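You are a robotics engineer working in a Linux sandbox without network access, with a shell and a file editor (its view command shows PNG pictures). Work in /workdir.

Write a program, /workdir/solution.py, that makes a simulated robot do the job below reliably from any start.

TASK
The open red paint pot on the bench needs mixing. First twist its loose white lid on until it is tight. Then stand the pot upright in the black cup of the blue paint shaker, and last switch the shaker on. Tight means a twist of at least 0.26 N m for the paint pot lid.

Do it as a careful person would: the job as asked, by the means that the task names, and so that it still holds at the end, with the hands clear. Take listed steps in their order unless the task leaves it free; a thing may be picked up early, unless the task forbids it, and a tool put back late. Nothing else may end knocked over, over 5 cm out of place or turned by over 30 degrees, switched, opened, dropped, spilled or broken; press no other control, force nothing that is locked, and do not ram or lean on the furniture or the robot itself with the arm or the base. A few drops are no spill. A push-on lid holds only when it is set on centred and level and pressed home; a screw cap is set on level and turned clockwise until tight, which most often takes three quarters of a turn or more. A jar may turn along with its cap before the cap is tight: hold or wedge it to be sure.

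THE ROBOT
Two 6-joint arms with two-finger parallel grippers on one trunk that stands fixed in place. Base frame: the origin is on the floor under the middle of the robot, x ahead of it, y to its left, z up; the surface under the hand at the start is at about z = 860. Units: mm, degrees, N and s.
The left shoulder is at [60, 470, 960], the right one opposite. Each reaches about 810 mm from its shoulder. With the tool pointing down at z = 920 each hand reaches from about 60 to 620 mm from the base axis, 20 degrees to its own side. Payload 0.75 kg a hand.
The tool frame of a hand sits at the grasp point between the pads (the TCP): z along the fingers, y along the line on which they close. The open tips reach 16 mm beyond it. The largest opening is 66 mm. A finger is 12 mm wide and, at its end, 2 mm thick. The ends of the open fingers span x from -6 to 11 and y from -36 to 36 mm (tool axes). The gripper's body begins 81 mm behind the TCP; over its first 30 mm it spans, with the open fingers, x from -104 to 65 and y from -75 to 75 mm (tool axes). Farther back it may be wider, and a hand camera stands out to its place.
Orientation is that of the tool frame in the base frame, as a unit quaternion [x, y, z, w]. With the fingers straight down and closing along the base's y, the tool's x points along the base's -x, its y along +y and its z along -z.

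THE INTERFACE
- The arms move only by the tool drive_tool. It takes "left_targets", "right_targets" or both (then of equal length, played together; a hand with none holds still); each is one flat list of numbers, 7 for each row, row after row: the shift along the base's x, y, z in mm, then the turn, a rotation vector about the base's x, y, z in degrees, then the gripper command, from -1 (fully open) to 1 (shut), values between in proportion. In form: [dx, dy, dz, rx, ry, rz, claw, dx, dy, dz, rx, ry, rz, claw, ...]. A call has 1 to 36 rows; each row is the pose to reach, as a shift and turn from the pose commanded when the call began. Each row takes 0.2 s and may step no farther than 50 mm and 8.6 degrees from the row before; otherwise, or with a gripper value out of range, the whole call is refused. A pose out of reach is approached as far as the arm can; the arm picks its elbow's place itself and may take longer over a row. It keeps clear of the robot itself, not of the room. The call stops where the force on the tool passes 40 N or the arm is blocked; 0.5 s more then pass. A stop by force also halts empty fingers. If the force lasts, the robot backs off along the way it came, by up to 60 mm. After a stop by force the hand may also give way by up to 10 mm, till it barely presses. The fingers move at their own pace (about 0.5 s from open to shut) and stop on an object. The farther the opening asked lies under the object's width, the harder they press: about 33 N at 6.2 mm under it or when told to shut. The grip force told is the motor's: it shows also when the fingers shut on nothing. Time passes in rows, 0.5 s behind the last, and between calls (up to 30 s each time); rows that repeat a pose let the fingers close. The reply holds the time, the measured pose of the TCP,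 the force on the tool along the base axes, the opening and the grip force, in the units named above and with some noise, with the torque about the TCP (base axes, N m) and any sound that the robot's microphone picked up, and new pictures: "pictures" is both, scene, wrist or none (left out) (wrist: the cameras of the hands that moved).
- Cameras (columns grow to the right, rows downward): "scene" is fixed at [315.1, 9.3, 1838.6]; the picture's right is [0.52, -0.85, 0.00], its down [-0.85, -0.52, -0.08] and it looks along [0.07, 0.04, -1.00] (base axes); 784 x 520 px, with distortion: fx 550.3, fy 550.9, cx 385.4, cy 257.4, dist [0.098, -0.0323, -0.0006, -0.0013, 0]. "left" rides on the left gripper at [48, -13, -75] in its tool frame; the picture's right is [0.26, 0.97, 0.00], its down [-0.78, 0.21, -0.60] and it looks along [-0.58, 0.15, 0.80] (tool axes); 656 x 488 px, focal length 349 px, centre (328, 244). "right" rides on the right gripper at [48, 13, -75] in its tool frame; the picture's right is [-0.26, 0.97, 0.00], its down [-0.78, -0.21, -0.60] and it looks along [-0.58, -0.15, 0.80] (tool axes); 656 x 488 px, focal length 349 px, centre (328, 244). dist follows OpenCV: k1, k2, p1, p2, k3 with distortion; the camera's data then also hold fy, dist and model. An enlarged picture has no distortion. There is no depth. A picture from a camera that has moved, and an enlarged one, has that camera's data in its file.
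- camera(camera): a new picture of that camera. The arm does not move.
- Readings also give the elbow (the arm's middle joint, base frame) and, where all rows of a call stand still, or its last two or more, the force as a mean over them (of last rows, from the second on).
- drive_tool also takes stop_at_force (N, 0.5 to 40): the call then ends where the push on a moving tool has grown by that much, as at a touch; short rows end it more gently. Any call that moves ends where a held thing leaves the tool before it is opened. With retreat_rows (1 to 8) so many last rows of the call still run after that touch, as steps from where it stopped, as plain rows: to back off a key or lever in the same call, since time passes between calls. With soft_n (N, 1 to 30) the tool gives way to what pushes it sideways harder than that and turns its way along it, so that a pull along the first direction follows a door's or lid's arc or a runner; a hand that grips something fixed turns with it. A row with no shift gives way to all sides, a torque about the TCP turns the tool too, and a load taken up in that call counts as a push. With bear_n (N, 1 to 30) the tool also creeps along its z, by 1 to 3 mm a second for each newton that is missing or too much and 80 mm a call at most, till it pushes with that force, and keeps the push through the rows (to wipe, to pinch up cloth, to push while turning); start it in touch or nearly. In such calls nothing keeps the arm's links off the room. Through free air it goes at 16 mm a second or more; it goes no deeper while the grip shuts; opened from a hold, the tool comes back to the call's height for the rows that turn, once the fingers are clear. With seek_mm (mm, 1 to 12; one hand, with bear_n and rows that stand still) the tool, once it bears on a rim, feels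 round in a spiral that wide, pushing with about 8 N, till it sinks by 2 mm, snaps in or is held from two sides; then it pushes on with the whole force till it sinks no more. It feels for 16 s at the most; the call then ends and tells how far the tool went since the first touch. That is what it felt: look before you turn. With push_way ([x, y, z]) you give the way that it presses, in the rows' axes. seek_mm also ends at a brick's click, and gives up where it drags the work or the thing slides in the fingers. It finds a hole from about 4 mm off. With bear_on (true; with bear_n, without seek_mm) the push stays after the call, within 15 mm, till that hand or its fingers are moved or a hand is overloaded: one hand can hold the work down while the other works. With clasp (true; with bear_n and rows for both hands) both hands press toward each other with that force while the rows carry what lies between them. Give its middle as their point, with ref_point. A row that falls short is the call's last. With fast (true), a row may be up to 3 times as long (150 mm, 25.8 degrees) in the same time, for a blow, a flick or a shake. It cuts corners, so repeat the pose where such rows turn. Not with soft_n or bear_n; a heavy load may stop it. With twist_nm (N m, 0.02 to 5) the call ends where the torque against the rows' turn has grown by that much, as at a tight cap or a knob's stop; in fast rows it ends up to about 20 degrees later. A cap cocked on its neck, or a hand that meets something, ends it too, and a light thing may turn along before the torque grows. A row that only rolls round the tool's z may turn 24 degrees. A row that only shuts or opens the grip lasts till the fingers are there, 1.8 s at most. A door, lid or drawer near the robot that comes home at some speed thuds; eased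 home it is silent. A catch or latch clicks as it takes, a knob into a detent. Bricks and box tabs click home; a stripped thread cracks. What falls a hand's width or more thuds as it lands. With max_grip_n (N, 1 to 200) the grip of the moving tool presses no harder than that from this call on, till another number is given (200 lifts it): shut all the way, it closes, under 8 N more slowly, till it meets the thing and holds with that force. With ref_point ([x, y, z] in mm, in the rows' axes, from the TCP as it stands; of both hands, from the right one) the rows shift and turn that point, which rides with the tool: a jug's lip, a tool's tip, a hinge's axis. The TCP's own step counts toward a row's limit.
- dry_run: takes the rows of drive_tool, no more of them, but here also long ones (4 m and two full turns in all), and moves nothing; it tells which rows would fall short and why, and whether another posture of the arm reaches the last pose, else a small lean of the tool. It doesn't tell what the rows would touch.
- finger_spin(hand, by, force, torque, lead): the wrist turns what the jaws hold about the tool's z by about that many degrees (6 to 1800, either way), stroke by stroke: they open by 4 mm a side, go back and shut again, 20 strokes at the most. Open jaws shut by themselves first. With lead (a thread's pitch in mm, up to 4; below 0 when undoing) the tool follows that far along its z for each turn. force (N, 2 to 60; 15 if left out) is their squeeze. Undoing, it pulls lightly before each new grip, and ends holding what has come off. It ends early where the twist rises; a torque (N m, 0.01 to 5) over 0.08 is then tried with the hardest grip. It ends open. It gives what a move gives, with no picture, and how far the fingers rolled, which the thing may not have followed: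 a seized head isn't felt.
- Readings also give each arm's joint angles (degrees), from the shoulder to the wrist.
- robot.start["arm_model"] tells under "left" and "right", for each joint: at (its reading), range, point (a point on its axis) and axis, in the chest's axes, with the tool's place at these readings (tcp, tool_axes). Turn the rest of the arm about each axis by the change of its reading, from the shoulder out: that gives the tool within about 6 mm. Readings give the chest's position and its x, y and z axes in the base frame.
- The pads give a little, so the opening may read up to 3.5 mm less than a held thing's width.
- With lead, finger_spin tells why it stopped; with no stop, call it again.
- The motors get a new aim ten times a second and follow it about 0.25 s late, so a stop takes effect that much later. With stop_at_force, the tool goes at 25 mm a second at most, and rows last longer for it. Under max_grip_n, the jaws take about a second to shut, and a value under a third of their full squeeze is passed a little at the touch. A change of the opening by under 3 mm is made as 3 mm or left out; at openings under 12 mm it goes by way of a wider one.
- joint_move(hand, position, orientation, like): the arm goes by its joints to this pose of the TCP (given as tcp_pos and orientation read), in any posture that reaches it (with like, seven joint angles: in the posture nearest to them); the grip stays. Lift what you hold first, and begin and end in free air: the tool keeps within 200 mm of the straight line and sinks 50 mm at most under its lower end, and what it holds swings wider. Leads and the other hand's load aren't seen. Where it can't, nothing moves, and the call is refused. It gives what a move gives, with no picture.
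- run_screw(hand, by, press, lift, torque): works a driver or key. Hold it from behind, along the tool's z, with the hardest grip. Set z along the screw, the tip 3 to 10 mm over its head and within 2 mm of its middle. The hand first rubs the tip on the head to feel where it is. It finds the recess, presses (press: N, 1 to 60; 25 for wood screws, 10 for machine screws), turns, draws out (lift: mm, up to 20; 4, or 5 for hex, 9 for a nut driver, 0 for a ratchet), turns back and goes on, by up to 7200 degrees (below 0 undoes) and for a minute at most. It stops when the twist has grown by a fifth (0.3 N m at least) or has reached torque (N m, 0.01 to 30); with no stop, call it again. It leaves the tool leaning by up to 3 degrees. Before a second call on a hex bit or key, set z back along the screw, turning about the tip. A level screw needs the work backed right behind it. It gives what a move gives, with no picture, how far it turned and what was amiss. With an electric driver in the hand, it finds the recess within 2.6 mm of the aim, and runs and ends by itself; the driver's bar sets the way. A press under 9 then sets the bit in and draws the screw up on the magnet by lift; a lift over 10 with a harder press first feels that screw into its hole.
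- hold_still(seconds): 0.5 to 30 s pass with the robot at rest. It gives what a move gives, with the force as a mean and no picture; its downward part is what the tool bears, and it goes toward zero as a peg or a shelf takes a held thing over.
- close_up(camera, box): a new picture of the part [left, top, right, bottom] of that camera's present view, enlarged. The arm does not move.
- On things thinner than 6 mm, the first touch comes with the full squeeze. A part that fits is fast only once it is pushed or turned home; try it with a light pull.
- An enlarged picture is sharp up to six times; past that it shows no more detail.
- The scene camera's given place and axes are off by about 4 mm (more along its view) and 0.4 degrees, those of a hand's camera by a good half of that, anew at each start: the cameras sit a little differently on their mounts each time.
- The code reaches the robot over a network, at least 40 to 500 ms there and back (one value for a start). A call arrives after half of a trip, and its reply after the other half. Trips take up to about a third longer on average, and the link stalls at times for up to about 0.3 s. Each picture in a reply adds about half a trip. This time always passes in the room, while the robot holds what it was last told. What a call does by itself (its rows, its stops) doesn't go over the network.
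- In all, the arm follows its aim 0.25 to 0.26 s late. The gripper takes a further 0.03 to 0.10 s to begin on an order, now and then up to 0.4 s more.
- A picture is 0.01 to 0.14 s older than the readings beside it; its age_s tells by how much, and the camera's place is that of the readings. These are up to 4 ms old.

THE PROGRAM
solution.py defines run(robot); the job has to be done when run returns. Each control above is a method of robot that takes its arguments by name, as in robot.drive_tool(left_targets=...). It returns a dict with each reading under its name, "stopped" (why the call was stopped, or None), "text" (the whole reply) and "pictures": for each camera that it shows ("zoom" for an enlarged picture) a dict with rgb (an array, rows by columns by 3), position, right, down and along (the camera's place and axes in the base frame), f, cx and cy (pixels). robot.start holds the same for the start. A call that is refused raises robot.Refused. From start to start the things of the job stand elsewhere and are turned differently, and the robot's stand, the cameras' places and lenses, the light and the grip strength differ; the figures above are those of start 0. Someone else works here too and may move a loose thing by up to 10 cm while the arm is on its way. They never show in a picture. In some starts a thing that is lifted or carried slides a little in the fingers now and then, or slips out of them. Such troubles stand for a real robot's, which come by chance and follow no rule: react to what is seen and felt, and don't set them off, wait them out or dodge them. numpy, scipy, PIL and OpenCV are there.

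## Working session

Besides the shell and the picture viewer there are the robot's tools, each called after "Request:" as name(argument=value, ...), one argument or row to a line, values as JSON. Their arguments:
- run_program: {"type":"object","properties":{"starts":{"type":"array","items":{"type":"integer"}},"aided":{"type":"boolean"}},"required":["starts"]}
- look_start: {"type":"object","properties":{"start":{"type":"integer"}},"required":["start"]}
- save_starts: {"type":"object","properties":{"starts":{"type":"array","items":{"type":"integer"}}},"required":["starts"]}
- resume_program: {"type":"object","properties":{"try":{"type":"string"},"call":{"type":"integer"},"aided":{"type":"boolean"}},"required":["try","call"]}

Start 0 reads:
clock: 0.0
left_tcp_pos: [294.4, 196.9, 1116.3]
left_orientation: [0.001, 1.0, 0.004, -0.003]
left_contact_force: [0.1, 0.0, -1.4]
left_wrist_torque: [0.03, 0.0, 0.02]
left_width: 66.0
left_finger_force: 0.1
left_joint angles: [49.3, 1.4, 0.0, 77.5, 0.1, 101.6, 49.2]
left_elbow: [104.0, 419.2, 1258.1]
right_tcp_pos: [281.4, -70.7, 1115.2]
right_orientation: [-0.002, 1.0, -0.005, -0.003]
right_contact_force: [0.4, 0.0, -0.4]
right_wrist_torque: [0.05, 0.01, 0.0]
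right_width: 66.0
right_finger_force: 0.1
right_joint angles: [61.0, 24.4, 0.0, 44.8, 0.0, 111.4, 60.7]
right_elbow: [147.0, -313.8, 1207.9]
chest position: [0.0, 0.2, 959.9]
chest axes: [[1.0, 0.0, 0.0], [0.0, 1.0, 0.0], [0.0, 0.0, 1.0]]
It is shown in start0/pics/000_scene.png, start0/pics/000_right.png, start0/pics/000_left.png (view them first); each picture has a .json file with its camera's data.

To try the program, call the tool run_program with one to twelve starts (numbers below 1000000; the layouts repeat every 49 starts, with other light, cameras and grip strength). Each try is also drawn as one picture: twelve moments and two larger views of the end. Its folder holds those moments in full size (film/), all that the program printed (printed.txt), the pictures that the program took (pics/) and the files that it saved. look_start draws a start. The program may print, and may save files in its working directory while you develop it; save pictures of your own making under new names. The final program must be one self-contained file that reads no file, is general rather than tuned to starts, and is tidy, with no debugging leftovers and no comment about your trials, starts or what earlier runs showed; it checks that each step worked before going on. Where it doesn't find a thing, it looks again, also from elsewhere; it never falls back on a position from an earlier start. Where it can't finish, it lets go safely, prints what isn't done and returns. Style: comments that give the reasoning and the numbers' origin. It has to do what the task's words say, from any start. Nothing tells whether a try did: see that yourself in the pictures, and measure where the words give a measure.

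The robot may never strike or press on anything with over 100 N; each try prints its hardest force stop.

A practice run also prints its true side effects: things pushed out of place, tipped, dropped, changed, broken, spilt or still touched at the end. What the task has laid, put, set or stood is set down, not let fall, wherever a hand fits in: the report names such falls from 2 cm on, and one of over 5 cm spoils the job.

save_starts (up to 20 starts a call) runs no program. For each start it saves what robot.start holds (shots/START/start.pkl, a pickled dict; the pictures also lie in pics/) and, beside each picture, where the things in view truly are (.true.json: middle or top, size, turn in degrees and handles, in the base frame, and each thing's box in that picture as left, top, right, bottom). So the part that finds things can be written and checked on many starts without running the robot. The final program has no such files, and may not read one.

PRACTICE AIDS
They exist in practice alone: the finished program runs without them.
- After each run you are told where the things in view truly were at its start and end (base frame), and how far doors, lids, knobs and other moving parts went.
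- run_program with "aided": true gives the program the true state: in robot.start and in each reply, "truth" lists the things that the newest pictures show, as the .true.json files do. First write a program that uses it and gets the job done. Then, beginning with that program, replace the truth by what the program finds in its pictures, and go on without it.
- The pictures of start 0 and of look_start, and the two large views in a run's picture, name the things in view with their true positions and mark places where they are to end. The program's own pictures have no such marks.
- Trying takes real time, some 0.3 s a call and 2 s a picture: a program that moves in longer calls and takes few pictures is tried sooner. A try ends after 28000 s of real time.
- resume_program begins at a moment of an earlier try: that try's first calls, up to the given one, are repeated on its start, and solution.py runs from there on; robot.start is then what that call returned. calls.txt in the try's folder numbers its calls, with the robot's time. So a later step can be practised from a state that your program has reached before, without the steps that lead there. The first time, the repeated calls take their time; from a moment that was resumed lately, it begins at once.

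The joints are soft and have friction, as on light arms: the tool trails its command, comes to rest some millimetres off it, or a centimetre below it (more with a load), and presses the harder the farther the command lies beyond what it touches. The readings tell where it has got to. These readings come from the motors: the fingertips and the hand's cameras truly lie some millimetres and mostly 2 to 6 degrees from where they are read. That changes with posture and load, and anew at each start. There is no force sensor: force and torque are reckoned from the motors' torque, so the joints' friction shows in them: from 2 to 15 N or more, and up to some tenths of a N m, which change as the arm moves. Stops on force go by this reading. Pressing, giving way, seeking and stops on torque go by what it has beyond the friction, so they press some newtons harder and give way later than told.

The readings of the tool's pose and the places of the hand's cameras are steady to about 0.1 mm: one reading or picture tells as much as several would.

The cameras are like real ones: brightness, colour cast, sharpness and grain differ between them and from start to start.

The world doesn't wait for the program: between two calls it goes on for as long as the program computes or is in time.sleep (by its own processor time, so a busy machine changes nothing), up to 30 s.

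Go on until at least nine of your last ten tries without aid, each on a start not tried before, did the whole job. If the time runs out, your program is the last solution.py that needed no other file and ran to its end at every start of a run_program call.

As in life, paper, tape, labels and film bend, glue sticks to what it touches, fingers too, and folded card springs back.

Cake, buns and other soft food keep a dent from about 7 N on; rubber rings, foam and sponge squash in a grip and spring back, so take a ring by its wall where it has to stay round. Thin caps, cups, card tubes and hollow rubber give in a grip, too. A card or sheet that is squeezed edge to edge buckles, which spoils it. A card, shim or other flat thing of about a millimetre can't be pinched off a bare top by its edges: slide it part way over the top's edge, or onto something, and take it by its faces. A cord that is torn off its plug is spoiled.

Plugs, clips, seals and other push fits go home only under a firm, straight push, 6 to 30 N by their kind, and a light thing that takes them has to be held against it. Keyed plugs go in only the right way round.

```bash
cd /workdir; ls -laR . | head -50; cat start0/pics/*.json; nproc; python3 -c "import sys,cv2,numpy,scipy;print(sys.version,cv2.__version__,numpy.__version__,scipy.__version__)"
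```

```text
.:
total 16
drwxr-xr-x  4 agent agent 4096 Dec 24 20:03 .
drwxr-xr-x 22 root  root  4096 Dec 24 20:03 ..
drwxr-xr-x  2 agent agent 4096 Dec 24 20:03 pics
drwxr-xr-x  3 agent agent 4096 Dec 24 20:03 start0

./pics:
total 8
drwxr-xr-x 2 agent agent 4096 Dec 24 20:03 .
drwxr-xr-x 4 agent agent 4096 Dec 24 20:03 ..

./start0:
total 12
drwxr-xr-x 3 agent agent 4096 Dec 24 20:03 .
drwxr-xr-x 4 agent agent 4096 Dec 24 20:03 ..
drwxr-xr-x 2 agent agent 4096 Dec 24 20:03 pics

./start0/pics:
total 1388
drwxr-xr-x 2 agent agent   4096 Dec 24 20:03 .
drwxr-xr-x 3 agent agent   4096 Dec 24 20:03 ..
-rw-r--r-- 1 agent agent    196 Jan  1  1970 000_left.json
-rw-r--r-- 1 agent agent 482720 Jan  1  1970 000_left.png
-rw-r--r-- 1 agent agent    197 Jan  1  1970 000_right.json
-rw-r--r-- 1 agent agent 365515 Jan  1  1970 000_right.png
-rw-r--r-- 1 agent agent    272 Jan  1  1970 000_scene.json
-rw-r--r-- 1 agent agent 548145 Jan  1  1970 000_scene.png
{"position": [246.8, 184.7, 1191.3], "right": [-0.2539, 0.9672, 0.0065], "down": [0.7801, 0.2008, 0.5924], "along": [0.5717, 0.1554, -0.8056], "f": 349.4, "cx": 328.0, "cy": 244.0, "age_s": 0.031}{"position": [233.9, -56.9, 1189.2], "right": [0.2535, 0.9673, -0.0124], "down": [0.7794, -0.1966, 0.5948], "along": [0.573, -0.1604, -0.8038], "f": 349.4, "cx": 328.0, "cy": 244.0, "age_s": 0.026}{"position": [315.1, 9.3, 1838.6], "right": [0.5242, -0.8516, 0.0], "down": [-0.849, -0.5226, -0.0785], "along": [0.0669, 0.0412, -0.9969], "f": 550.3, "cx": 385.4, "cy": 257.4, "fy": 550.9, "dist": [0.098, -0.0323, -0.0006, -0.0013, 0], "model": "radial", "age_s": 0.032}2
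3.13.15 (main, Aug  5 2026, 12:25:43) [GCC 15.3.0] 4.12.0 2.3.5 1.16.1
```

View /workdir/start0/pics/000_scene.png

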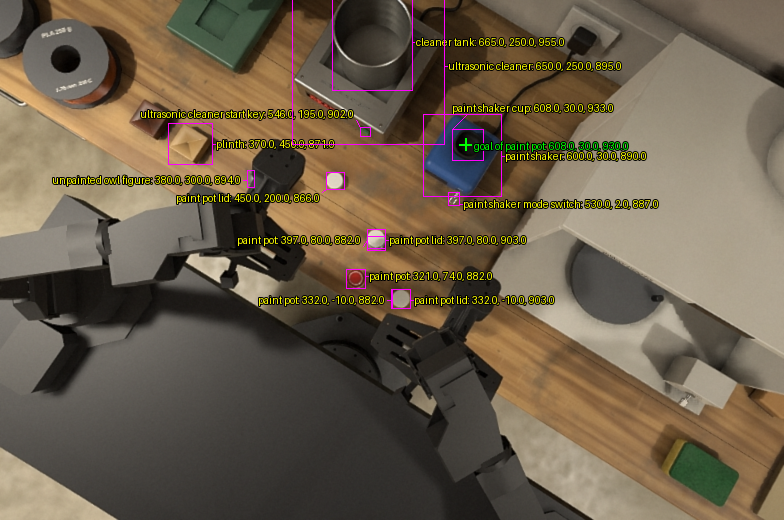

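View /workdir/start0/pics/000_right.png

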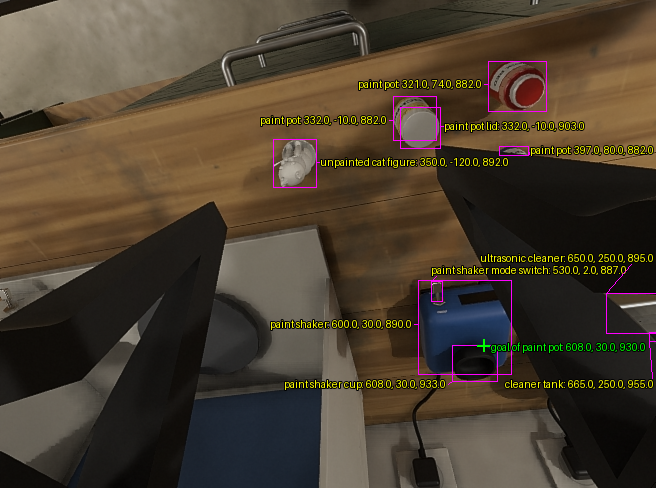

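View /workdir/start0/pics/000_left.png

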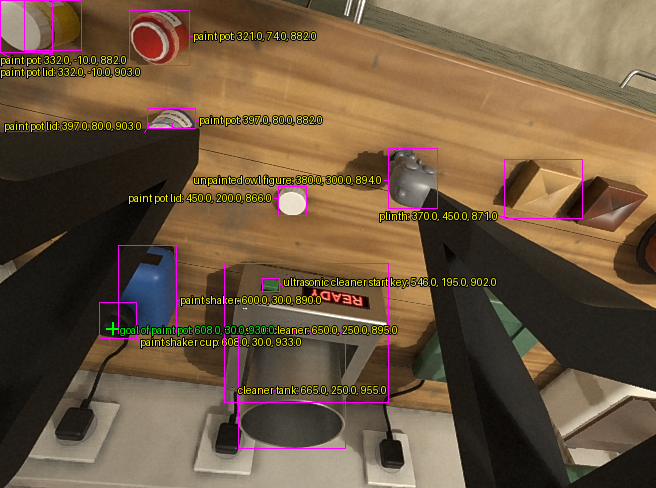

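Request:
save_starts(
  starts=[0,1,2,3,4,5,6,7,8,9,10,11,12,13,14,15,16,17,18,19],
)

```text
shots/0: start.pkl, pics/000_scene.true.json, pics/000_right.true.json, pics/000_left.true.json
shots/1: start.pkl, pics/000_scene.true.json, pics/000_right.true.json, pics/000_left.true.json
shots/2: start.pkl, pics/000_scene.true.json, pics/000_right.true.json, pics/000_left.true.json
shots/3: start.pkl, pics/000_scene.true.json, pics/000_right.true.json, pics/000_left.true.json
shots/4: start.pkl, pics/000_scene.true.json, pics/000_right.true.json, pics/000_left.true.json
shots/5: start.pkl, pics/000_scene.true.json, pics/000_right.true.json, pics/000_left.true.json
shots/6: start.pkl, pics/000_scene.true.json, pics/000_right.true.json, pics/000_left.true.json
shots/7: start.pkl, pics/000_scene.true.json, pics/000_right.true.json, pics/000_left.true.json
shots/8: start.pkl, pics/000_scene.true.json, pics/000_right.true.json, pics/000_left.true.json
shots/9: start.pkl, pics/000_scene.true.json, pics/000_right.true.json, pics/000_left.true.json
shots/10: start.pkl, pics/000_scene.true.json, pics/000_right.true.json, pics/000_left.true.json
shots/11: start.pkl, pics/000_scene.true.json, pics/000_right.true.json, pics/000_left.true.json
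shots/12: start.pkl, pics/000_scene.true.json, pics/000_right.true.json, pics/000_left.true.json
shots/13: start.pkl, pics/000_scene.true.json, pics/000_right.true.json, pics/000_left.true.json
shots/14: start.pkl, pics/000_scene.true.json, pics/000_right.true.json, pics/000_left.true.json
shots/15: start.pkl, pics/000_scene.true.json, pics/000_right.true.json, pics/000_left.true.json
shots/16: start.pkl, pics/000_scene.true.json, pics/000_right.true.json, pics/000_left.true.json
shots/17: start.pkl, pics/000_scene.true.json, pics/000_right.true.json, pics/000_left.true.json
shots/18: start.pkl, pics/000_scene.true.json, pics/000_right.true.json, pics/000_left.true.json
shots/19: start.pkl, pics/000_scene.true.json, pics/000_right.true.json, pics/000_left.true.json
```

Request:
look_start(
  start=1,
)

```text
clock: 0.0
left_tcp_pos: [311.5, 279.5, 1116.8]
left_orientation: [0.001, 1.0, 0.002, -0.003]
left_contact_force: [0.5, -0.1, 1.3]
left_wrist_torque: [0.02, 0.01, -0.01]
left_width: 66.0
left_finger_force: 0.0
left_joint angles: [37.1, -7.2, 0.0, 87.3, 0.0, 100.4, 37.0]
left_elbow: [77.0, 456.9, 1264.9]
right_tcp_pos: [300.5, -469.9, 1157.9]
right_orientation: [0.002, 1.0, 0.001, -0.003]
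right_contact_force: [1.0, 0.6, 0.0]
right_wrist_torque: [-0.01, 0.01, -0.02]
right_width: 66.0
right_finger_force: 0.1
right_joint angles: [0.0, -19.2, 0.0, 90.8, 0.1, 108.9, 0.1]
right_elbow: [16.9, -470.0, 1262.9]
chest position: [-0.0, -0.0, 959.8]
chest axes: [[1.0, 0.0, 0.0], [0.0, 1.0, 0.0], [0.0, 0.0, 1.0]]
pictures: runs/002_start1/pics/000_scene.png, runs/002_start1/pics/000_right.png, runs/002_start1/pics/000_left.png
```

Request:
save_starts(
  starts=[20,21,22,23,24,25,26,27,28,29,30,31,32,33,34,35,36,37,38,39],
)

```text
shots/20: start.pkl, pics/000_scene.true.json, pics/000_right.true.json, pics/000_left.true.json
shots/21: start.pkl, pics/000_scene.true.json, pics/000_right.true.json, pics/000_left.true.json
shots/22: start.pkl, pics/000_scene.true.json, pics/000_right.true.json, pics/000_left.true.json
shots/23: start.pkl, pics/000_scene.true.json, pics/000_right.true.json, pics/000_left.true.json
shots/24: start.pkl, pics/000_scene.true.json, pics/000_right.true.json, pics/000_left.true.json
shots/25: start.pkl, pics/000_scene.true.json, pics/000_right.true.json, pics/000_left.true.json
shots/26: start.pkl, pics/000_scene.true.json, pics/000_right.true.json, pics/000_left.true.json
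shots/27: start.pkl, pics/000_scene.true.json, pics/000_right.true.json, pics/000_left.true.json
shots/28: start.pkl, pics/000_scene.true.json, pics/000_right.true.json, pics/000_left.true.json
shots/29: start.pkl, pics/000_scene.true.json, pics/000_right.true.json, pics/000_left.true.json
shots/30: start.pkl, pics/000_scene.true.json, pics/000_right.true.json, pics/000_left.true.json
shots/31: start.pkl, pics/000_scene.true.json, pics/000_right.true.json, pics/000_left.true.json
shots/32: start.pkl, pics/000_scene.true.json, pics/000_right.true.json, pics/000_left.true.json
shots/33: start.pkl, pics/000_scene.true.json, pics/000_right.true.json, pics/000_left.true.json
shots/34: start.pkl, pics/000_scene.true.json, pics/000_right.true.json, pics/000_left.true.json
shots/35: start.pkl, pics/000_scene.true.json, pics/000_right.true.json, pics/000_left.true.json
shots/36: start.pkl, pics/000_scene.true.json, pics/000_right.true.json, pics/000_left.true.json
shots/37: start.pkl, pics/000_scene.true.json, pics/000_right.true.json, pics/000_left.true.json
shots/38: start.pkl, pics/000_scene.true.json, pics/000_right.true.json, pics/000_left.true.json
shots/39: start.pkl, pics/000_scene.true.json, pics/000_right.true.json, pics/000_left.true.json
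```

```bash
cd /workdir; ls shots/0 shots/0/pics; cat shots/0/pics/000_scene.true.json; echo; python3 -c "
import pickle
d=pickle.load(open('shots/0/start.pkl','rb'))
for k,v in d.items():
    if k=='pictures':
        for c,p in v.items(): print(c,{a:(b if a!='rgb' else b.shape) for a,b in p.items()})
    else: print(k,':',v)
"
```

```text
shots/0:
pics
start.pkl

shots/0/pics:
000_left.json
000_left.png
000_left.true.json
000_right.json
000_right.png
000_right.true.json
000_scene.json
000_scene.png
000_scene.true.json
{"time_s": 0.0, "things": [{"name": "paint pot", "centre": [321.0, 74.0, 882.0], "size": [32.0, 32.0, 44.0], "yaw": -69.0, "tilt": 0, "foot_top_z": [860.0, 904.0], "box": [346, 269, 365, 288]}, {"name": "paint shaker cup seat", "top": [608.0, 30.0, 930.0], "size": [38.0, 38.0], "yaw": -90.0}, {"name": "paint shaker mode switch", "centre": [530.0, 2.0, 887.0], "moves": "turns", "axis": [0.0, 1.0, 0.0], "pivot": [545.0, 2.0, 893.0], "now": -0.0, "shut_open": [0.0, 40.0], "box": [448, 192, 459, 205]}, {"name": "paint pot lid", "centre": [332.0, -10.0, 903.0], "size": [30.0, 30.0, 13.0], "yaw": -60.0, "tilt": 0, "foot_top_z": [896.0, 909.0], "box": [392, 289, 410, 308]}, {"name": "unpainted cat figure", "centre": [350.0, -120.0, 892.0], "size": [34.0, 34.0, 64.0], "yaw": -80.0, "tilt": 0, "foot_top_z": [860.0, 924.0]}, {"name": "paint pot", "centre": [332.0, -10.0, 882.0], "size": [32.0, 32.0, 44.0], "yaw": -60.0, "tilt": 0, "foot_top_z": [860.0, 904.0], "box": [391, 289, 410, 308]}, {"name": "unpainted owl figure", "centre": [380.0, 300.0, 894.0], "size": [40.0, 34.0, 69.0], "yaw": -90.0, "tilt": 0, "foot_top_z": [860.0, 929.0], "box": [247, 170, 254, 187]}, {"name": "paint pot lid", "centre": [397.0, 80.0, 903.0], "size": [30.0, 30.0, 13.0], "yaw": -85.0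, "tilt": 0, "foot_top_z": [896.0, 909.0], "box": [367, 229, 385, 248]}, {"name": "paint pot", "centre": [397.0, 80.0, 882.0], "size": [32.0, 32.0, 44.0], "yaw": -85.0, "tilt": 0, "foot_top_z": [860.0, 904.0], "box": [367, 236, 385, 250]}, {"name": "paint pot lid", "centre": [450.0, 200.0, 866.0], "size": [30.0, 30.0, 13.0], "yaw": 180.0, "tilt": 0, "foot_top_z": [860.0, 873.0], "box": [326, 172, 344, 189]}, {"name": "ultrasonic cleaner start key", "centre": [546.0, 195.0, 902.0], "moves": "slides", "axis": [1.0, 0.0, 0.0], "now": -0.0, "shut_open": [0.0, 3.0], "box": [360, 127, 370, 136]}, {"name": "plinth", "centre": [370.0, 450.0, 871.0], "size": [50.0, 50.0, 22.0], "yaw": -90.0, "tilt": 0, "foot_top_z": [860.0, 882.0], "box": [168, 123, 212, 164]}, {"name": "paint shaker cup", "centre": [608.0, 30.0, 933.0], "moves": "slides", "axis": [0.0, 0.0, -1.0], "now": -0.0, "shut_open": [0.0, 4.0], "box": [452, 129, 483, 160]}, {"name": "paint shaker", "centre": [600.0, 30.0, 890.0], "size": [100.0, 110.0, 60.0], "yaw": -90.0, "tilt": 0, "foot_top_z": [860.0, 920.0], "box": [423, 114, 501, 196]}, {"name": "cleaner tank", "centre": [665.0, 250.0, 955.0], "size": [124.0, 121.0, 100.0], "yaw": -180.0, "tilt": 0, "foot_top_z": [905.0, 1005.0], "box": [332, -7, 412, 90]}, {"name": "ultrasonic cleaner", "centre": [650.0, 250.0, 895.0], "size": [180.0, 200.0, 70.0], "yaw": -90.0, "tilt": 0, "foot_top_z": [860.0, 930.0], "box": [292, -7, 444, 144]}]}
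stopped : None
text : clock: 0.0
left_tcp_pos: [294.4, 196.9, 1116.3]
left_orientation: [0.001, 1.0, 0.004, -0.003]
left_contact_force: [0.1, 0.0, -1.4]
left_wrist_torque: [0.03, 0.0, 0.02]
left_width: 66.0
left_finger_force: 0.1
left_joint angles: [49.3, 1.4, 0.0, 77.5, 0.1, 101.6, 49.2]
left_elbow: [104.0, 419.2, 1258.1]
right_tcp_pos: [281.4, -70.7, 1115.2]
right_orientation: [-0.002, 1.0, -0.005, -0.003]
right_contact_force: [0.4, 0.0, -0.4]
right_wrist_torque: [0.05, 0.01, 0.0]
right_width: 66.0
right_finger_force: 0.1
right_joint angles: [61.0, 24.4, 0.0, 44.8, 0.0, 111.4, 60.7]
right_elbow: [147.0, -313.8, 1207.9]
chest position: [0.0, 0.2, 959.9]
chest axes: [[1.0, 0.0, 0.0], [0.0, 1.0, 0.0], [0.0, 0.0, 1.0]]
clock : 0.0
left_tcp_pos : [294.4, 196.9, 1116.3]
left_orientation : [0.001, 1.0, 0.004, -0.003]
left_contact_force : [0.1, 0.0, -1.4]
left_wrist_torque : [0.03, 0.0, 0.02]
left_width : 66.0
left_finger_force : 0.1
left_joint angles : [49.3, 1.4, 0.0, 77.5, 0.1, 101.6, 49.2]
left_elbow : [104.0, 419.2, 1258.1]
right_tcp_pos : [281.4, -70.7, 1115.2]
right_orientation : [-0.002, 1.0, -0.005, -0.003]
right_contact_force : [0.4, 0.0, -0.4]
right_wrist_torque : [0.05, 0.01, 0.0]
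right_width : 66.0
right_finger_force : 0.1
right_joint angles : [61.0, 24.4, 0.0, 44.8, 0.0, 111.4, 60.7]
right_elbow : [147.0, -313.8, 1207.9]
chest position : [0.0, 0.2, 959.9]
chest axes : [[1.0, 0.0, 0.0], [0.0, 1.0, 0.0], [0.0, 0.0, 1.0]]
scene {'position': array([ 315.1,    9.3, 1838.6]), 'right': array([ 0.5242, -0.8516,  0.    ]), 'down': array([-0.849 , -0.5226, -0.0785]), 'along': array([ 0.0669,  0.0412, -0.9969]), 'f': 550.3, 'cx': 385.4, 'cy': 257.4, 'fy': 550.9, 'dist': array([ 0.098 , -0.0323, -0.0006, -0.0013,  0.    ]), 'model': 'radial', 'age_s': 0.032, 'rgb': (520, 784, 3)}
right {'position': array([ 233.9,  -56.9, 1189.2]), 'right': array([ 0.2535,  0.9673, -0.0124]), 'down': array([ 0.7794, -0.1966,  0.5948]), 'along': array([ 0.573 , -0.1604, -0.8038]), 'f': 349.4, 'cx': 328.0, 'cy': 244.0, 'age_s': 0.026, 'rgb': (488, 656, 3)}
left {'position': array([ 246.8,  184.7, 1191.3]), 'right': array([-0.2539,  0.9672,  0.0065]), 'down': array([0.7801, 0.2008, 0.5924]), 'along': array([ 0.5717,  0.1554, -0.8056]), 'f': 349.4, 'cx': 328.0, 'cy': 244.0, 'age_s': 0.031, 'rgb': (488, 656, 3)}
arm_model : {'left': {'at': [49.32, 1.43, 0.0, 77.5, 0.07, 101.6, 49.18], 'range': [[-175.0, 175.0], [-104.0, 70.0], [0.0, 0.0], [2.0, 178.0], [-175.0, 175.0], [-105.0, 126.0], [-175.0, 175.0]], 'point': [[60.0, 470.0, -48.0], [60.0, 470.0, 0.0], [60.0, 470.0, 0.0], [103.7, 419.2, 298.4], [231.6, 270.3, 336.8], [295.6, 195.9, 356.0], [294.9, 196.5, 251.3]], 'axis': [[0.0, 0.0, -1.0], [0.7584, 0.6518, 0.0], [0.0, 0.0, 0.0], [0.7584, 0.6518, 0.0], [-0.6397, 0.7443, -0.192], [0.7585, 0.6516, -0.0012], [0.0069, -0.0063, 1.0]], 'slides': [False, False, False, False, False, False, False], 'tcp': [294.3, 197.1, 156.3], 'tool_axes': [[-1.0, 0.0018, 0.0061], [0.0019, 1.0, 0.0063],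 [-0.0061, 0.0063, -1.0]]}, 'right': {'at': [60.97, 24.44, 0.0, 44.83, -0.01, 111.39, 60.75], 'range': [[-175.0, 175.0], [-104.0, 70.0], [0.0, 0.0], [2.0, 178.0], [-175.0, 175.0], [-105.0, 126.0], [-175.0, 175.0]], 'point': [[60.0, -470.0, -48.1], [60.0, -470.0, 0.0], [60.0, -470.0, 0.0], [146.5, -314.1, 248.5], [237.3, -150.5, 319.3], [282.7, -68.8, 354.7], [282.1, -69.8, 250.0]], 'axis': [[0.0, 0.0, 1.0], [-0.8743, 0.4853, 0.0], [0.0, 0.0, 0.0], [-0.8743, 0.4853, 0.0], [0.4539, 0.8177, 0.354], [-0.8743, 0.4854, -0.0001], [-0.0054, -0.01, -0.9999]], 'slides': [False, False, False, False, False, False, False], 'tcp': [281.7, -70.8, 155.0], 'tool_axes': [[-1.0, -0.003, 0.0046], [-0.003, 0.9999, -0.01], [-0.0046, -0.01, -0.9999]]}}
```

View /workdir/runs/002_start1/pics/000_scene.png

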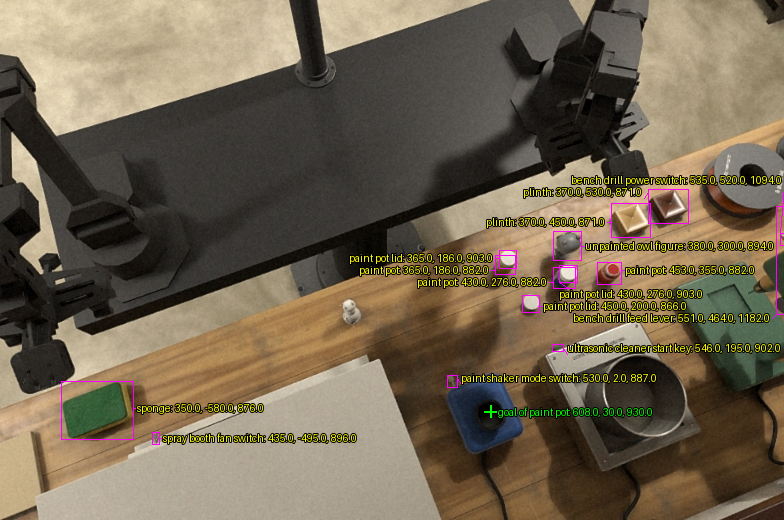

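Request:
save_starts(
  starts=[40,41,42,43,44,45,46,47,48,49,50,51,52,53,54,55,56,57,58,59],
)

```text
shots/40: start.pkl, pics/000_scene.true.json, pics/000_right.true.json, pics/000_left.true.json
shots/41: start.pkl, pics/000_scene.true.json, pics/000_right.true.json, pics/000_left.true.json
shots/42: start.pkl, pics/000_scene.true.json, pics/000_right.true.json, pics/000_left.true.json
shots/43: start.pkl, pics/000_scene.true.json, pics/000_right.true.json, pics/000_left.true.json
shots/44: start.pkl, pics/000_scene.true.json, pics/000_right.true.json, pics/000_left.true.json
shots/45: start.pkl, pics/000_scene.true.json, pics/000_right.true.json, pics/000_left.true.json
shots/46: start.pkl, pics/000_scene.true.json, pics/000_right.true.json, pics/000_left.true.json
shots/47: start.pkl, pics/000_scene.true.json, pics/000_right.true.json, pics/000_left.true.json
shots/48: start.pkl, pics/000_scene.true.json, pics/000_right.true.json, pics/000_left.true.json
shots/49: start.pkl, pics/000_scene.true.json, pics/000_right.true.json, pics/000_left.true.json
shots/50: start.pkl, pics/000_scene.true.json, pics/000_right.true.json, pics/000_left.true.json
shots/51: start.pkl, pics/000_scene.true.json, pics/000_right.true.json, pics/000_left.true.json
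shots/52: start.pkl, pics/000_scene.true.json, pics/000_right.true.json, pics/000_left.true.json
shots/53: start.pkl, pics/000_scene.true.json, pics/000_right.true.json, pics/000_left.true.json
shots/54: start.pkl, pics/000_scene.true.json, pics/000_right.true.json, pics/000_left.true.json
shots/55: start.pkl, pics/000_scene.true.json, pics/000_right.true.json, pics/000_left.true.json
shots/56: start.pkl, pics/000_scene.true.json, pics/000_right.true.json, pics/000_left.true.json
shots/57: start.pkl, pics/000_scene.true.json, pics/000_right.true.json, pics/000_left.true.json
shots/58: start.pkl, pics/000_scene.true.json, pics/000_right.true.json, pics/000_left.true.json
shots/59: start.pkl, pics/000_scene.true.json, pics/000_right.true.json, pics/000_left.true.json
```

```bash
cd /workdir; cat > tab.py <<'E'
import json,pickle,glob,sys,numpy as np
def things(s):
    out={}
    for c in ('scene','left','right'):
        for t in json.load(open(f'shots/{s}/pics/000_{c}.true.json'))['things']:
            p=tuple(t.get('centre',t.get('top')))
            k=(t['name'],p)
            o=out.setdefault(k,dict(t,seen=''))
            if 'box' in t: o['seen']+=c[0]
    return list(out.values())
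if __name__=='__main__':
  for s in range(int(sys.argv[1]),int(sys.argv[2])):
    T=things(s); d=pickle.load(open(f'shots/{s}/start.pkl','rb'))
    lids=[t for t in T if t['name']=='paint pot lid']
    pots=[t for t in T if t['name']=='paint pot']
    f=lambda t:'(%d,%d,%d)%s'%(*t.get('centre',t.get('top')),t['seen'])
    op=[p for p in pots if not any(abs(l['centre'][0]-p['centre'][0])+abs(l['centre'][1]-p['centre'][1])<3 for l in lids)]
    ll=[l for l in lids if l['foot_top_z'][0]<pots[0]['foot_top_z'][0]+10]
    sh=[t for t in T if t['name']=='paint shaker']
    print(s,'open',*map(f,op),'lid',*map(f,ll),'others',*[f(p) for p in pots if p not in op],'shaker',*[f(t)+str(t['yaw']) for t in sh],'L',np.round(d['left_tcp_pos']).astype(int),'R',np.round(d['right_tcp_pos']).astype(int),'cam',np.round(d['pictures']['scene']['position']).astype(int))
E
python3 tab.py 0 40
```

```text
0 open (321,74,882)slr lid (450,200,866)sl others (332,-10,882)slr (397,80,882)slr shaker (600,30,890)slr-90.0 L [ 294  197 1116] R [ 281  -71 1115] cam [ 315    9 1839]
1 open (453,355,882)sl lid (450,200,866)sl others (365,186,882)sl (430,276,882)sl shaker L [ 312  280 1117] R [ 300 -470 1158] cam [ 626 -162 1948]
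2 open (326,24,882)slr lid (450,200,866)slr others (365,-61,882)slr (430,29,882)slr shaker (600,30,890)slr-90.0 L [ 264  120 1115] R [ 285  -58 1115] cam [ 408   44 1835]
3 open (412,218,882)slr lid (500,250,866)sl others (415,107,882)sl (480,197,882)sl shaker (650,80,890)slr-90.0 L [ 306  286 1159] R [ 288  -42 1116] cam [ 397    6 1814]
4 open (303,39,882)sr lid (450,150,866)slr others (331,-60,882)sr (396,30,882)slr shaker L [ 313  167 1116] R [ 278  -84 1114] cam [ 574  -11 1815]
5 open (374,105,882)slr lid (450,200,866)sl others (430,127,882)sl (365,37,882)slr shaker (600,30,890)slr-90.0 L [ 312  168 1115] R [ 278  -82 1115] cam [ 411  123 1816]
6 open (327,215,882)slr lid (450,150,866)sl others (365,13,882)slr (430,103,882)sl shaker (600,-20,890)sr-90.0 L [ 283  214 1162] R [ 283  -63 1114] cam [ 408   19 1846]
7 open (381,144,882)slr lid (450,200,866)sl others (365,58,882)slr (430,148,882)sl shaker L [ 322  268 1116] R [ 285  -54 1114] cam [ 450  -42 1807]
8 open (324,164,882)slr lid (450,200,866)slr others (365,52,882)slr (430,142,882)slr shaker (600,30,890)sr-90.0 L [ 310  282 1170] R [ 284  -58 1114] cam [ 304  185 1842]
9 open (300,243,882)sl lid (450,150,866)sl others shaker L [ 308  283 1175] R [ 300 -470 1158] cam [ 168 -205 1907]
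10 open (428,97,882)s lid (450,200,866)slr others (365,-179,882)sr (430,-89,882)sr shaker (600,30,890)slr-90.0 L [ 286  210 1116] R [ 283  -65 1114] cam [ 630   77 1766]
11 open (420,183,882)sl lid (500,250,866)sl others (480,98,882)s (415,8,882)sl shaker L [ 316  274 1116] R [ 300 -470 1158] cam [ 613 -107 1900]
12 open (337,170,882)slr lid (450,150,866)slr others (336,-60,882)lr (401,30,882)slr shaker (600,-20,890)slr-90.0 L [ 290  203 1116] R [ 284  -60 1114] cam [ 284  -87 1825]
13 open (374,213,882)slr lid (500,200,866)sl others (415,48,882)slr (480,138,882)sl shaker (650,30,890)slr-90.0 L [ 292  202 1115] R [ 285  -54 1114] cam [ 386   27 1840]
14 open (481,135,882)sl lid (450,200,866)sl others (365,-65,882)slr (430,25,882)sr shaker (600,30,890)slr-90.0 L [ 295  196 1116] R [ 279  -82 1115] cam [ 558  -44 1770]
15 open (492,209,882)sl lid (450,150,866)sl others (415,-60,882)slr (480,30,882)sr shaker L [ 288  207 1116] R [ 279  -80 1114] cam [ 238   21 1781]
16 open (301,52,882)slr lid (450,200,866)sl others (365,-39,882)slr (430,51,882)sr shaker (600,30,890)slr-90.0 L [ 298  193 1116] R [ 287  -43 1114] cam [ 408  105 1848]
17 open (392,134,882)slr lid (450,200,866)slr others (314,-10,882)slr (379,80,882)slr shaker (600,30,890)slr-90.0 L [ 308  176 1116] R [ 288  -37 1115] cam [ 608   55 1781]
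18 open (410,103,882)slr lid (450,200,866)slr others (406,-10,882)slr (471,80,882)sl shaker (600,30,890)slr-90.0 L [ 298  191 1116] R [ 277  -87 1115] cam [ 461  217 1786]
19 open (504,183,882)s lid (450,250,866)sl others (482,130,882)sl (417,40,882)s shaker L [ 335  318 1116] R [ 301 -470 1158] cam [ 740    6 1874]
20 open (375,216,882)sl lid (450,200,866)slr others (365,-38,882)slr (430,52,882)s shaker (600,30,890)slr-90.0 L [ 271  229 1142] R [ 283  -64 1114] cam [ 440   58 1818]
21 open (503,160,882)sl lid (450,200,866)sl others (415,-10,882)slr (480,80,882)sl shaker (600,30,890)slr-90.0 L [ 284  213 1147] R [ 283  -62 1115] cam [ 554   65 1767]
22 open (306,233,882)sl lid (450,150,866)sl others (365,-3,882)slr (430,87,882)s shaker (600,-20,890)sr-90.0 L [ 269  231 1154] R [ 283  -60 1114] cam [ 570  -99 1805]
23 open (344,129,882)slr lid (450,150,866)sl others (365,-93,882)slr (430,-3,882)slr shaker (600,-20,890)slr-90.0 L [ 310  172 1115] R [ 284  -60 1114] cam [ 496  -12 1823]
24 open (309,185,882)sl lid (450,150,866)sl others (430,66,882)sl (365,-24,882)sl shaker L [ 307  178 1115] R [ 300 -470 1158] cam [ 279 -214 1917]
25 open (503,133,882)sl lid (500,200,866)sl others (415,-58,882)slr (480,32,882)sr shaker (650,30,890)slr-90.0 L [ 310  172 1115] R [ 282  -66 1114] cam [ 538   71 1786]
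26 open (328,106,882)slr lid (450,150,866)sl others (365,-96,882)slr (430,-6,882)sr shaker (600,-20,890)slr-90.0 L [ 313  167 1116] R [ 283  -64 1114] cam [ 619  156 1789]
27 open (377,245,882)sl lid (500,200,866)sl others (415,33,882)sl (480,123,882)s shaker L [ 334  253 1116] R [ 286  -50 1114] cam [ 619  243 1800]
28 open (395,243,882)sl lid (500,200,866)sl others (415,40,882)sl (480,130,882)s shaker L [ 310  281 1174] R [ 283  -61 1114] cam [ 574  325 1790]
29 open (307,258,882)sl lid (450,250,866)sl others (393,130,882)sl (328,40,882)sl shaker L [ 296  296 1164] R [ 300 -470 1158] cam [ 671  -39 1854]
30 open (379,185,882)slr lid (450,200,866)sl others (365,50,882)slr (430,140,882)sl shaker (600,30,890)slr-90.0 L [ 273  225 1145] R [ 287  -47 1114] cam [ 526  105 1807]
31 open (549,180,882)sl lid (500,200,866)sl others (464,-10,882)sr (529,80,882)sl shaker (650,30,890)slr-90.0 L [ 312  170 1116] R [ 281  -74 1114] cam [ 757   80 1726]
32 open (334,68,882)slr lid (450,200,866)slr others (365,-176,882)sr (430,-86,882)sr shaker (600,30,890)slr-90.0 L [ 312  168 1116] R [ 281  -74 1115] cam [ 595  -78 1784]
33 open (311,390,882)sl lid (450,250,866)sl others (430,185,882)sl shaker L [ 360  364 1117] R [ 300 -470 1159] cam [  93 -136 1949]
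34 open (317,255,882)sl lid (450,200,866)sl others (430,125,882)sl (365,35,882)sl shaker L [ 310  282 1142] R [ 301 -470 1158] cam [ 663 -186 1861]
35 open (317,188,882)sl lid (450,200,866)sl others (430,39,882)s (365,-51,882)s shaker L [ 287  208 1116] R [ 300 -471 1158] cam [ 467 -303 1882]
36 open (317,106,882)slr lid (450,200,866)sl others (315,-10,882)sr (380,80,882)slr shaker L [ 322  268 1116] R [ 285  -53 1115] cam [ 345  172 1846]
37 open (371,106,882)sl lid (450,250,866)sl others (480,130,882)s (415,40,882)sl shaker L [ 329  299 1116] R [ 300 -470 1158] cam [ 655  -24 1874]
38 open (397,136,882)sl lid (450,200,866)sl others (398,80,882)sl shaker L [ 364  313 1116] R [ 300 -470 1158] cam [ 471   95 1910]
39 open (312,68,882)slr lid (450,150,866)slr others (365,-108,882)slr (430,-18,882)slr shaker (600,-20,890)slr-90.0 L [ 296  194 1156] R [ 279  -79 1115] cam [ 538   75 1829]
```

```bash
cd /workdir; python3 tab.py 40 60; python3 - <<'E'
from tab import things
import collections
D=collections.defaultdict(set)
for s in range(49):
    for t in things(s):
        if 'paint pot' in t['name']: continue
        D[t['name']].add((tuple(t.get('centre',t.get('top'))),tuple(t.get('size',())),t.get('yaw'),t.get('pivot') and tuple(t['pivot'])))
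for k,v in D.items():
    print(k)
    for x in sorted(v,key=str)[:8]: print('   ',x)
E
python3 - <<'E'
import cv2,numpy as np
for k in range(0,1):
    ims=[cv2.imread(f'/workdir/shots/{s}/pics/000_scene.png') for s in range(k*12,k*12+12)]
    ims=[cv2.resize(i,None,fx=.65,fy=.65,interpolation=cv2.INTER_AREA) for i in ims]
    cv2.imwrite(f'/workdir/pics/m{k}.png',np.vstack([np.hstack(ims[r*3:r*3+3]) for r in range(4)]))
E
```

```text
40 open (377,206,882)sl lid (450,200,866)sl others (430,132,882)sl (365,42,882)sl shaker L [ 288  206 1116] R [ 301 -470 1158] cam [  65 -213 1838]
41 open (356,232,882)sl lid (450,200,866)sl others (312,-10,882)slr (377,80,882)slr shaker (600,30,890)slr-90.0 L [ 286  210 1116] R [ 286  -53 1114] cam [ 587   64 1798]
42 open (329,179,882)slr lid (450,250,866)sl others (430,202,882)slr (365,112,882)slr shaker L [ 319  270 1116] R [ 288  -39 1114] cam [ 289   19 1826]
43 open (383,83,882)slr lid (450,150,866)sl others (332,-60,882)slr (397,30,882)sl shaker (600,-20,890)slr-90.0 L [ 300  189 1155] R [ 270 -106 1115] cam [ 632   60 1779]
44 open (323,206,882)sl lid (450,200,866)sl others (335,-10,882)sr (400,80,882)sl shaker L [ 331  257 1116] R [ 286  -53 1114] cam [ -61  -36 2106]
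45 open (320,202,882)slr lid (450,200,866)sl others (320,-10,882)slr (385,80,882)sr shaker (600,30,890)slr-90.0 L [ 285  211 1116] R [ 286  -49 1114] cam [ 611  140 1796]
46 open (429,243,882)sl lid (500,200,866)sl others (415,49,882)sl (480,139,882)s shaker L [ 306  286 1170] R [ 284  -59 1115] cam [ 542  164 1817]
47 open (422,155,882)slr lid (450,200,866)sl others (325,-10,882)slr (390,80,882)slr shaker (600,30,890)slr-90.0 L [ 295  197 1116] R [ 278  -82 1115] cam [ 653  164 1747]
48 open (328,168,882)slr lid (450,200,866)slr others (324,-10,882)slr (389,80,882)slr shaker (600,30,890)slr-90.0 L [ 296  196 1116] R [ 282  -66 1115] cam [ 573   80 1806]
49 open (321,74,882)sr lid (450,200,866)sl others (332,-10,882)sr (397,80,882)sl shaker L [ 333  253 1116] R [ 287  -46 1114] cam [ 445  268 1823]
50 open (453,355,882)sl lid (450,200,866)sl others (365,186,882)sl (430,276,882)sl shaker L [ 313  278 1174] R [ 300 -470 1158] cam [ 556   99 1956]
51 open (326,24,882)slr lid (450,200,866)sl others (365,-61,882)slr (430,29,882)slr shaker (600,30,890)slr-90.0 L [ 295  196 1116] R [ 284  -58 1115] cam [ 388  329 1794]
52 open (412,218,882)sl lid (500,250,866)sl others (480,197,882)s (415,107,882)sl shaker L [ 341  358 1116] R [ 301 -470 1158] cam [ 484   -7 1954]
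53 open (303,39,882)slr lid (450,150,866)slr others (331,-60,882)slr (396,30,882)slr shaker (600,-20,890)slr-90.0 L [ 268  112 1115] R [ 274  -94 1115] cam [ 483  -95 1828]
54 open (374,105,882)slr lid (450,200,866)slr others (365,37,882)slr (430,127,882)slr shaker (600,30,890)slr-90.0 L [ 289  205 1148] R [ 282  -72 1115] cam [ 338   21 1818]
55 open (327,215,882)slr lid (450,150,866)sl others (365,13,882)sr (430,103,882)sl shaker L [ 329  259 1116] R [ 288  -38 1114] cam [ 280   28 1847]
56 open (381,144,882)slr lid (450,200,866)sl others (430,148,882)sl (365,58,882)slr shaker L [ 335  251 1116] R [ 284  -60 1114] cam [ 549   89 1802]
57 open (324,164,882)sl lid (450,200,866)s others (430,142,882)sl (365,52,882)s shaker L [ 335  298 1116] R [ 301 -470 1159] cam [ 571  -85 1892]
58 open (300,243,882)sl lid (450,150,866)sl others (332,-60,882)slr (397,30,882)slr shaker L [ 284  212 1116] R [ 283  -66 1114] cam [ 501  -47 1835]
59 open (428,97,882)s lid (450,200,866)slr others (365,-179,882)r (430,-89,882)sr shaker (600,30,890)slr-90.0 L [ 293  200 1116] R [ 283  -64 1114] cam [ 121   77 1745]
paint shaker cup seat
    ((608.0, -20.0, 930.0), (38.0, 38.0), -90.0, None)
    ((608.0, 30.0, 930.0), (38.0, 38.0), -90.0, None)
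    ((608.0, 80.0, 930.0), (38.0, 38.0), -90.0, None)
    ((658.0, 30.0, 930.0), (38.0, 38.0), -90.0, None)
    ((658.0, 80.0, 930.0), (38.0, 38.0), -90.0, None)
paint shaker mode switch
    ((530.0, -48.0, 887.0), (), None, (545.0, -48.0, 893.0))
    ((530.0, 2.0, 887.0), (), None, (545.0, 2.0, 893.0))
    ((530.0, 52.0, 887.0), (), None, (545.0, 52.0, 893.0))
    ((580.0, 2.0, 887.0), (), None, (595.0, 2.0, 893.0))
    ((580.0, 52.0, 887.0), (), None, (595.0, 52.0, 893.0))
unpainted cat figure
    ((350.0, -120.0, 892.0), (34.0, 34.0, 64.0), -80.0, None)
    ((350.0, -170.0, 892.0), (34.0, 34.0, 64.0), -80.0, None)
    ((350.0, -70.0, 892.0), (34.0, 34.0, 64.0), -80.0, None)
    ((400.0, -120.0, 892.0), (34.0, 34.0, 64.0), -80.0, None)
    ((400.0, -70.0, 892.0), (34.0, 34.0, 64.0), -80.0, None)
unpainted owl figure
    ((380.0, 250.0, 894.0), (40.0, 34.0, 69.0), -90.0, None)
    ((380.0, 300.0, 894.0), (40.0, 34.0, 69.0), -90.0, None)
    ((380.0, 350.0, 894.0), (40.0, 34.0, 69.0), -90.0, None)
    ((430.0, 300.0, 894.0), (40.0, 34.0, 69.0), -90.0, None)
    ((430.0, 350.0, 894.0), (40.0, 34.0, 69.0), -90.0, None)
ultrasonic cleaner start key
    ((546.0, 145.0, 902.0), (), None, None)
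    ((546.0, 195.0, 902.0), (), None, None)
    ((546.0, 245.0, 902.0), (), None, None)
    ((596.0, 195.0, 902.0), (), None, None)
    ((596.0, 245.0, 902.0), (), None, None)
plinth
    ((370.0, 400.0, 871.0), (50.0, 50.0, 22.0), -90.0, None)
    ((370.0, 450.0, 871.0), (50.0, 50.0, 22.0), -90.0, None)
    ((370.0, 480.0, 871.0), (50.0, 50.0, 22.0), -90.0, None)
    ((370.0, 500.0, 871.0), (50.0, 50.0, 22.0), -90.0, None)
    ((370.0, 530.0, 871.0), (50.0, 50.0, 22.0), -90.0, None)
    ((370.0, 580.0, 871.0), (50.0, 50.0, 22.0), -90.0, None)
    ((420.0, 450.0, 871.0), (50.0, 50.0, 22.0), -90.0, None)
    ((420.0, 500.0, 871.0), (50.0, 50.0, 22.0), -90.0, None)
paint shaker cup
    ((608.0, -20.0, 933.0), (), None, None)
    ((608.0, 30.0, 933.0), (), None, None)
    ((608.0, 80.0, 933.0), (), None, None)
    ((658.0, 30.0, 933.0), (), None, None)
    ((658.0, 80.0, 933.0), (), None, None)
paint shaker
    ((600.0, -20.0, 890.0), (100.0, 110.0, 60.0), -90.0, None)
    ((600.0, 30.0, 890.0), (100.0, 110.0, 60.0), -90.0, None)
    ((650.0, 30.0, 890.0), (100.0, 110.0, 60.0), -90.0, None)
    ((650.0, 80.0, 890.0), (100.0, 110.0, 60.0), -90.0, None)
cleaner tank
    ((665.0, 200.0, 955.0), (124.0, 121.0, 100.0), -180.0, None)
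    ((665.0, 250.0, 955.0), (124.0, 121.0, 100.0), -180.0, None)
    ((665.0, 250.0, 955.0), (124.0, 121.0, 100.0), 180.0, None)
    ((665.0, 300.0, 955.0), (124.0, 121.0, 100.0), -180.0, None)
    ((665.0, 300.0, 955.0), (124.0, 121.0, 100.0), 180.0, None)
    ((715.0, 250.0, 955.0), (124.0, 121.0, 100.0), -180.0, None)
    ((715.0, 250.0, 955.0), (124.0, 121.0, 100.0), 180.0, None)
ultrasonic cleaner
    ((650.0, 250.0, 895.0), (180.0, 200.0, 70.0), -90.0, None)
    ((650.0, 300.0, 895.0), (180.0, 200.0, 70.0), -90.0, None)
    ((700.0, 250.0, 895.0), (180.0, 200.0, 70.0), -90.0, None)
spray booth fan switch
    ((435.0, -445.0, 896.0), (), None, (450.0, -445.0, 902.0))
    ((435.0, -495.0, 896.0), (), None, (450.0, -495.0, 902.0))
    ((435.0, -545.0, 896.0), (), None, (450.0, -545.0, 902.0))
    ((485.0, -445.0, 896.0), (), None, (500.0, -445.0, 902.0))
sponge
    ((350.0, -530.0, 876.0), (), None, None)
    ((350.0, -580.0, 876.0), (), None, None)
    ((350.0, -630.0, 876.0), (), None, None)
    ((400.0, -530.0, 876.0), (), None, None)
bench drill feed lever
    ((551.0, 414.0, 1182.0), (), None, (620.0, 414.0, 1100.0))
    ((551.0, 464.0, 1182.0), (), None, (620.0, 464.0, 1100.0))
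    ((551.0, 514.0, 1182.0), (), None, (620.0, 514.0, 1100.0))
    ((552.0, 464.0, 1182.0), (), None, (620.0, 464.0, 1100.0))
    ((601.0, 464.0, 1182.0), (), None, (670.0, 464.0, 1100.0))
    ((602.0, 464.0, 1182.0), (), None, (670.0, 464.0, 1100.0))
bench drill power switch
    ((535.0, 470.0, 1094.0), (), None, (550.0, 470.0, 1100.0))
    ((535.0, 520.0, 1094.0), (), None, (550.0, 520.0, 1100.0))
    ((535.0, 570.0, 1094.0), (), None, (550.0, 570.0, 1100.0))
    ((585.0, 520.0, 1094.0), (), None, (600.0, 520.0, 1100.0))
spray booth turntable
    ((560.0, -311.0, 880.0), (), None, (560.0, -310.0, 860.0))
    ((560.0, -361.0, 880.0), (), None, (560.0, -360.0, 860.0))
bench drill quill
    ((580.0, 470.0, 1027.0), (), None, None)
    ((580.0, 520.0, 1027.0), (), None, None)
    ((580.0, 570.0, 1027.0), (), None, None)
    ((630.0, 520.0, 1027.0), (), None, None)
bench drill chuck
    ((580.0, 470.0, 992.0), (), None, (580.0, 470.0, 960.0))
    ((580.0, 520.0, 992.0), (), None, (580.0, 520.0, 960.0))
    ((580.0, 570.0, 992.0), (), None, (580.0, 570.0, 960.0))
bench drill bit
    ((580.0, 470.0, 962.0), (), None, None)
diorama base
    ((400.0, -720.0, 866.0), (160.0, 120.0, 12.0), -90.0, None)
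    ((450.0, -720.0, 866.0), (160.0, 120.0, 12.0), -90.0, None)
sanding block
    ((540.0, -580.0, 874.0), (86.0, 51.0, 28.0), -10.0, None)
    ((540.0, -630.0, 874.0), (86.0, 51.0, 28.0), -10.0, None)
bench drill
    ((620.0, 520.0, 1010.0), (140.0, 200.0, 300.0), -90.0, None)
```

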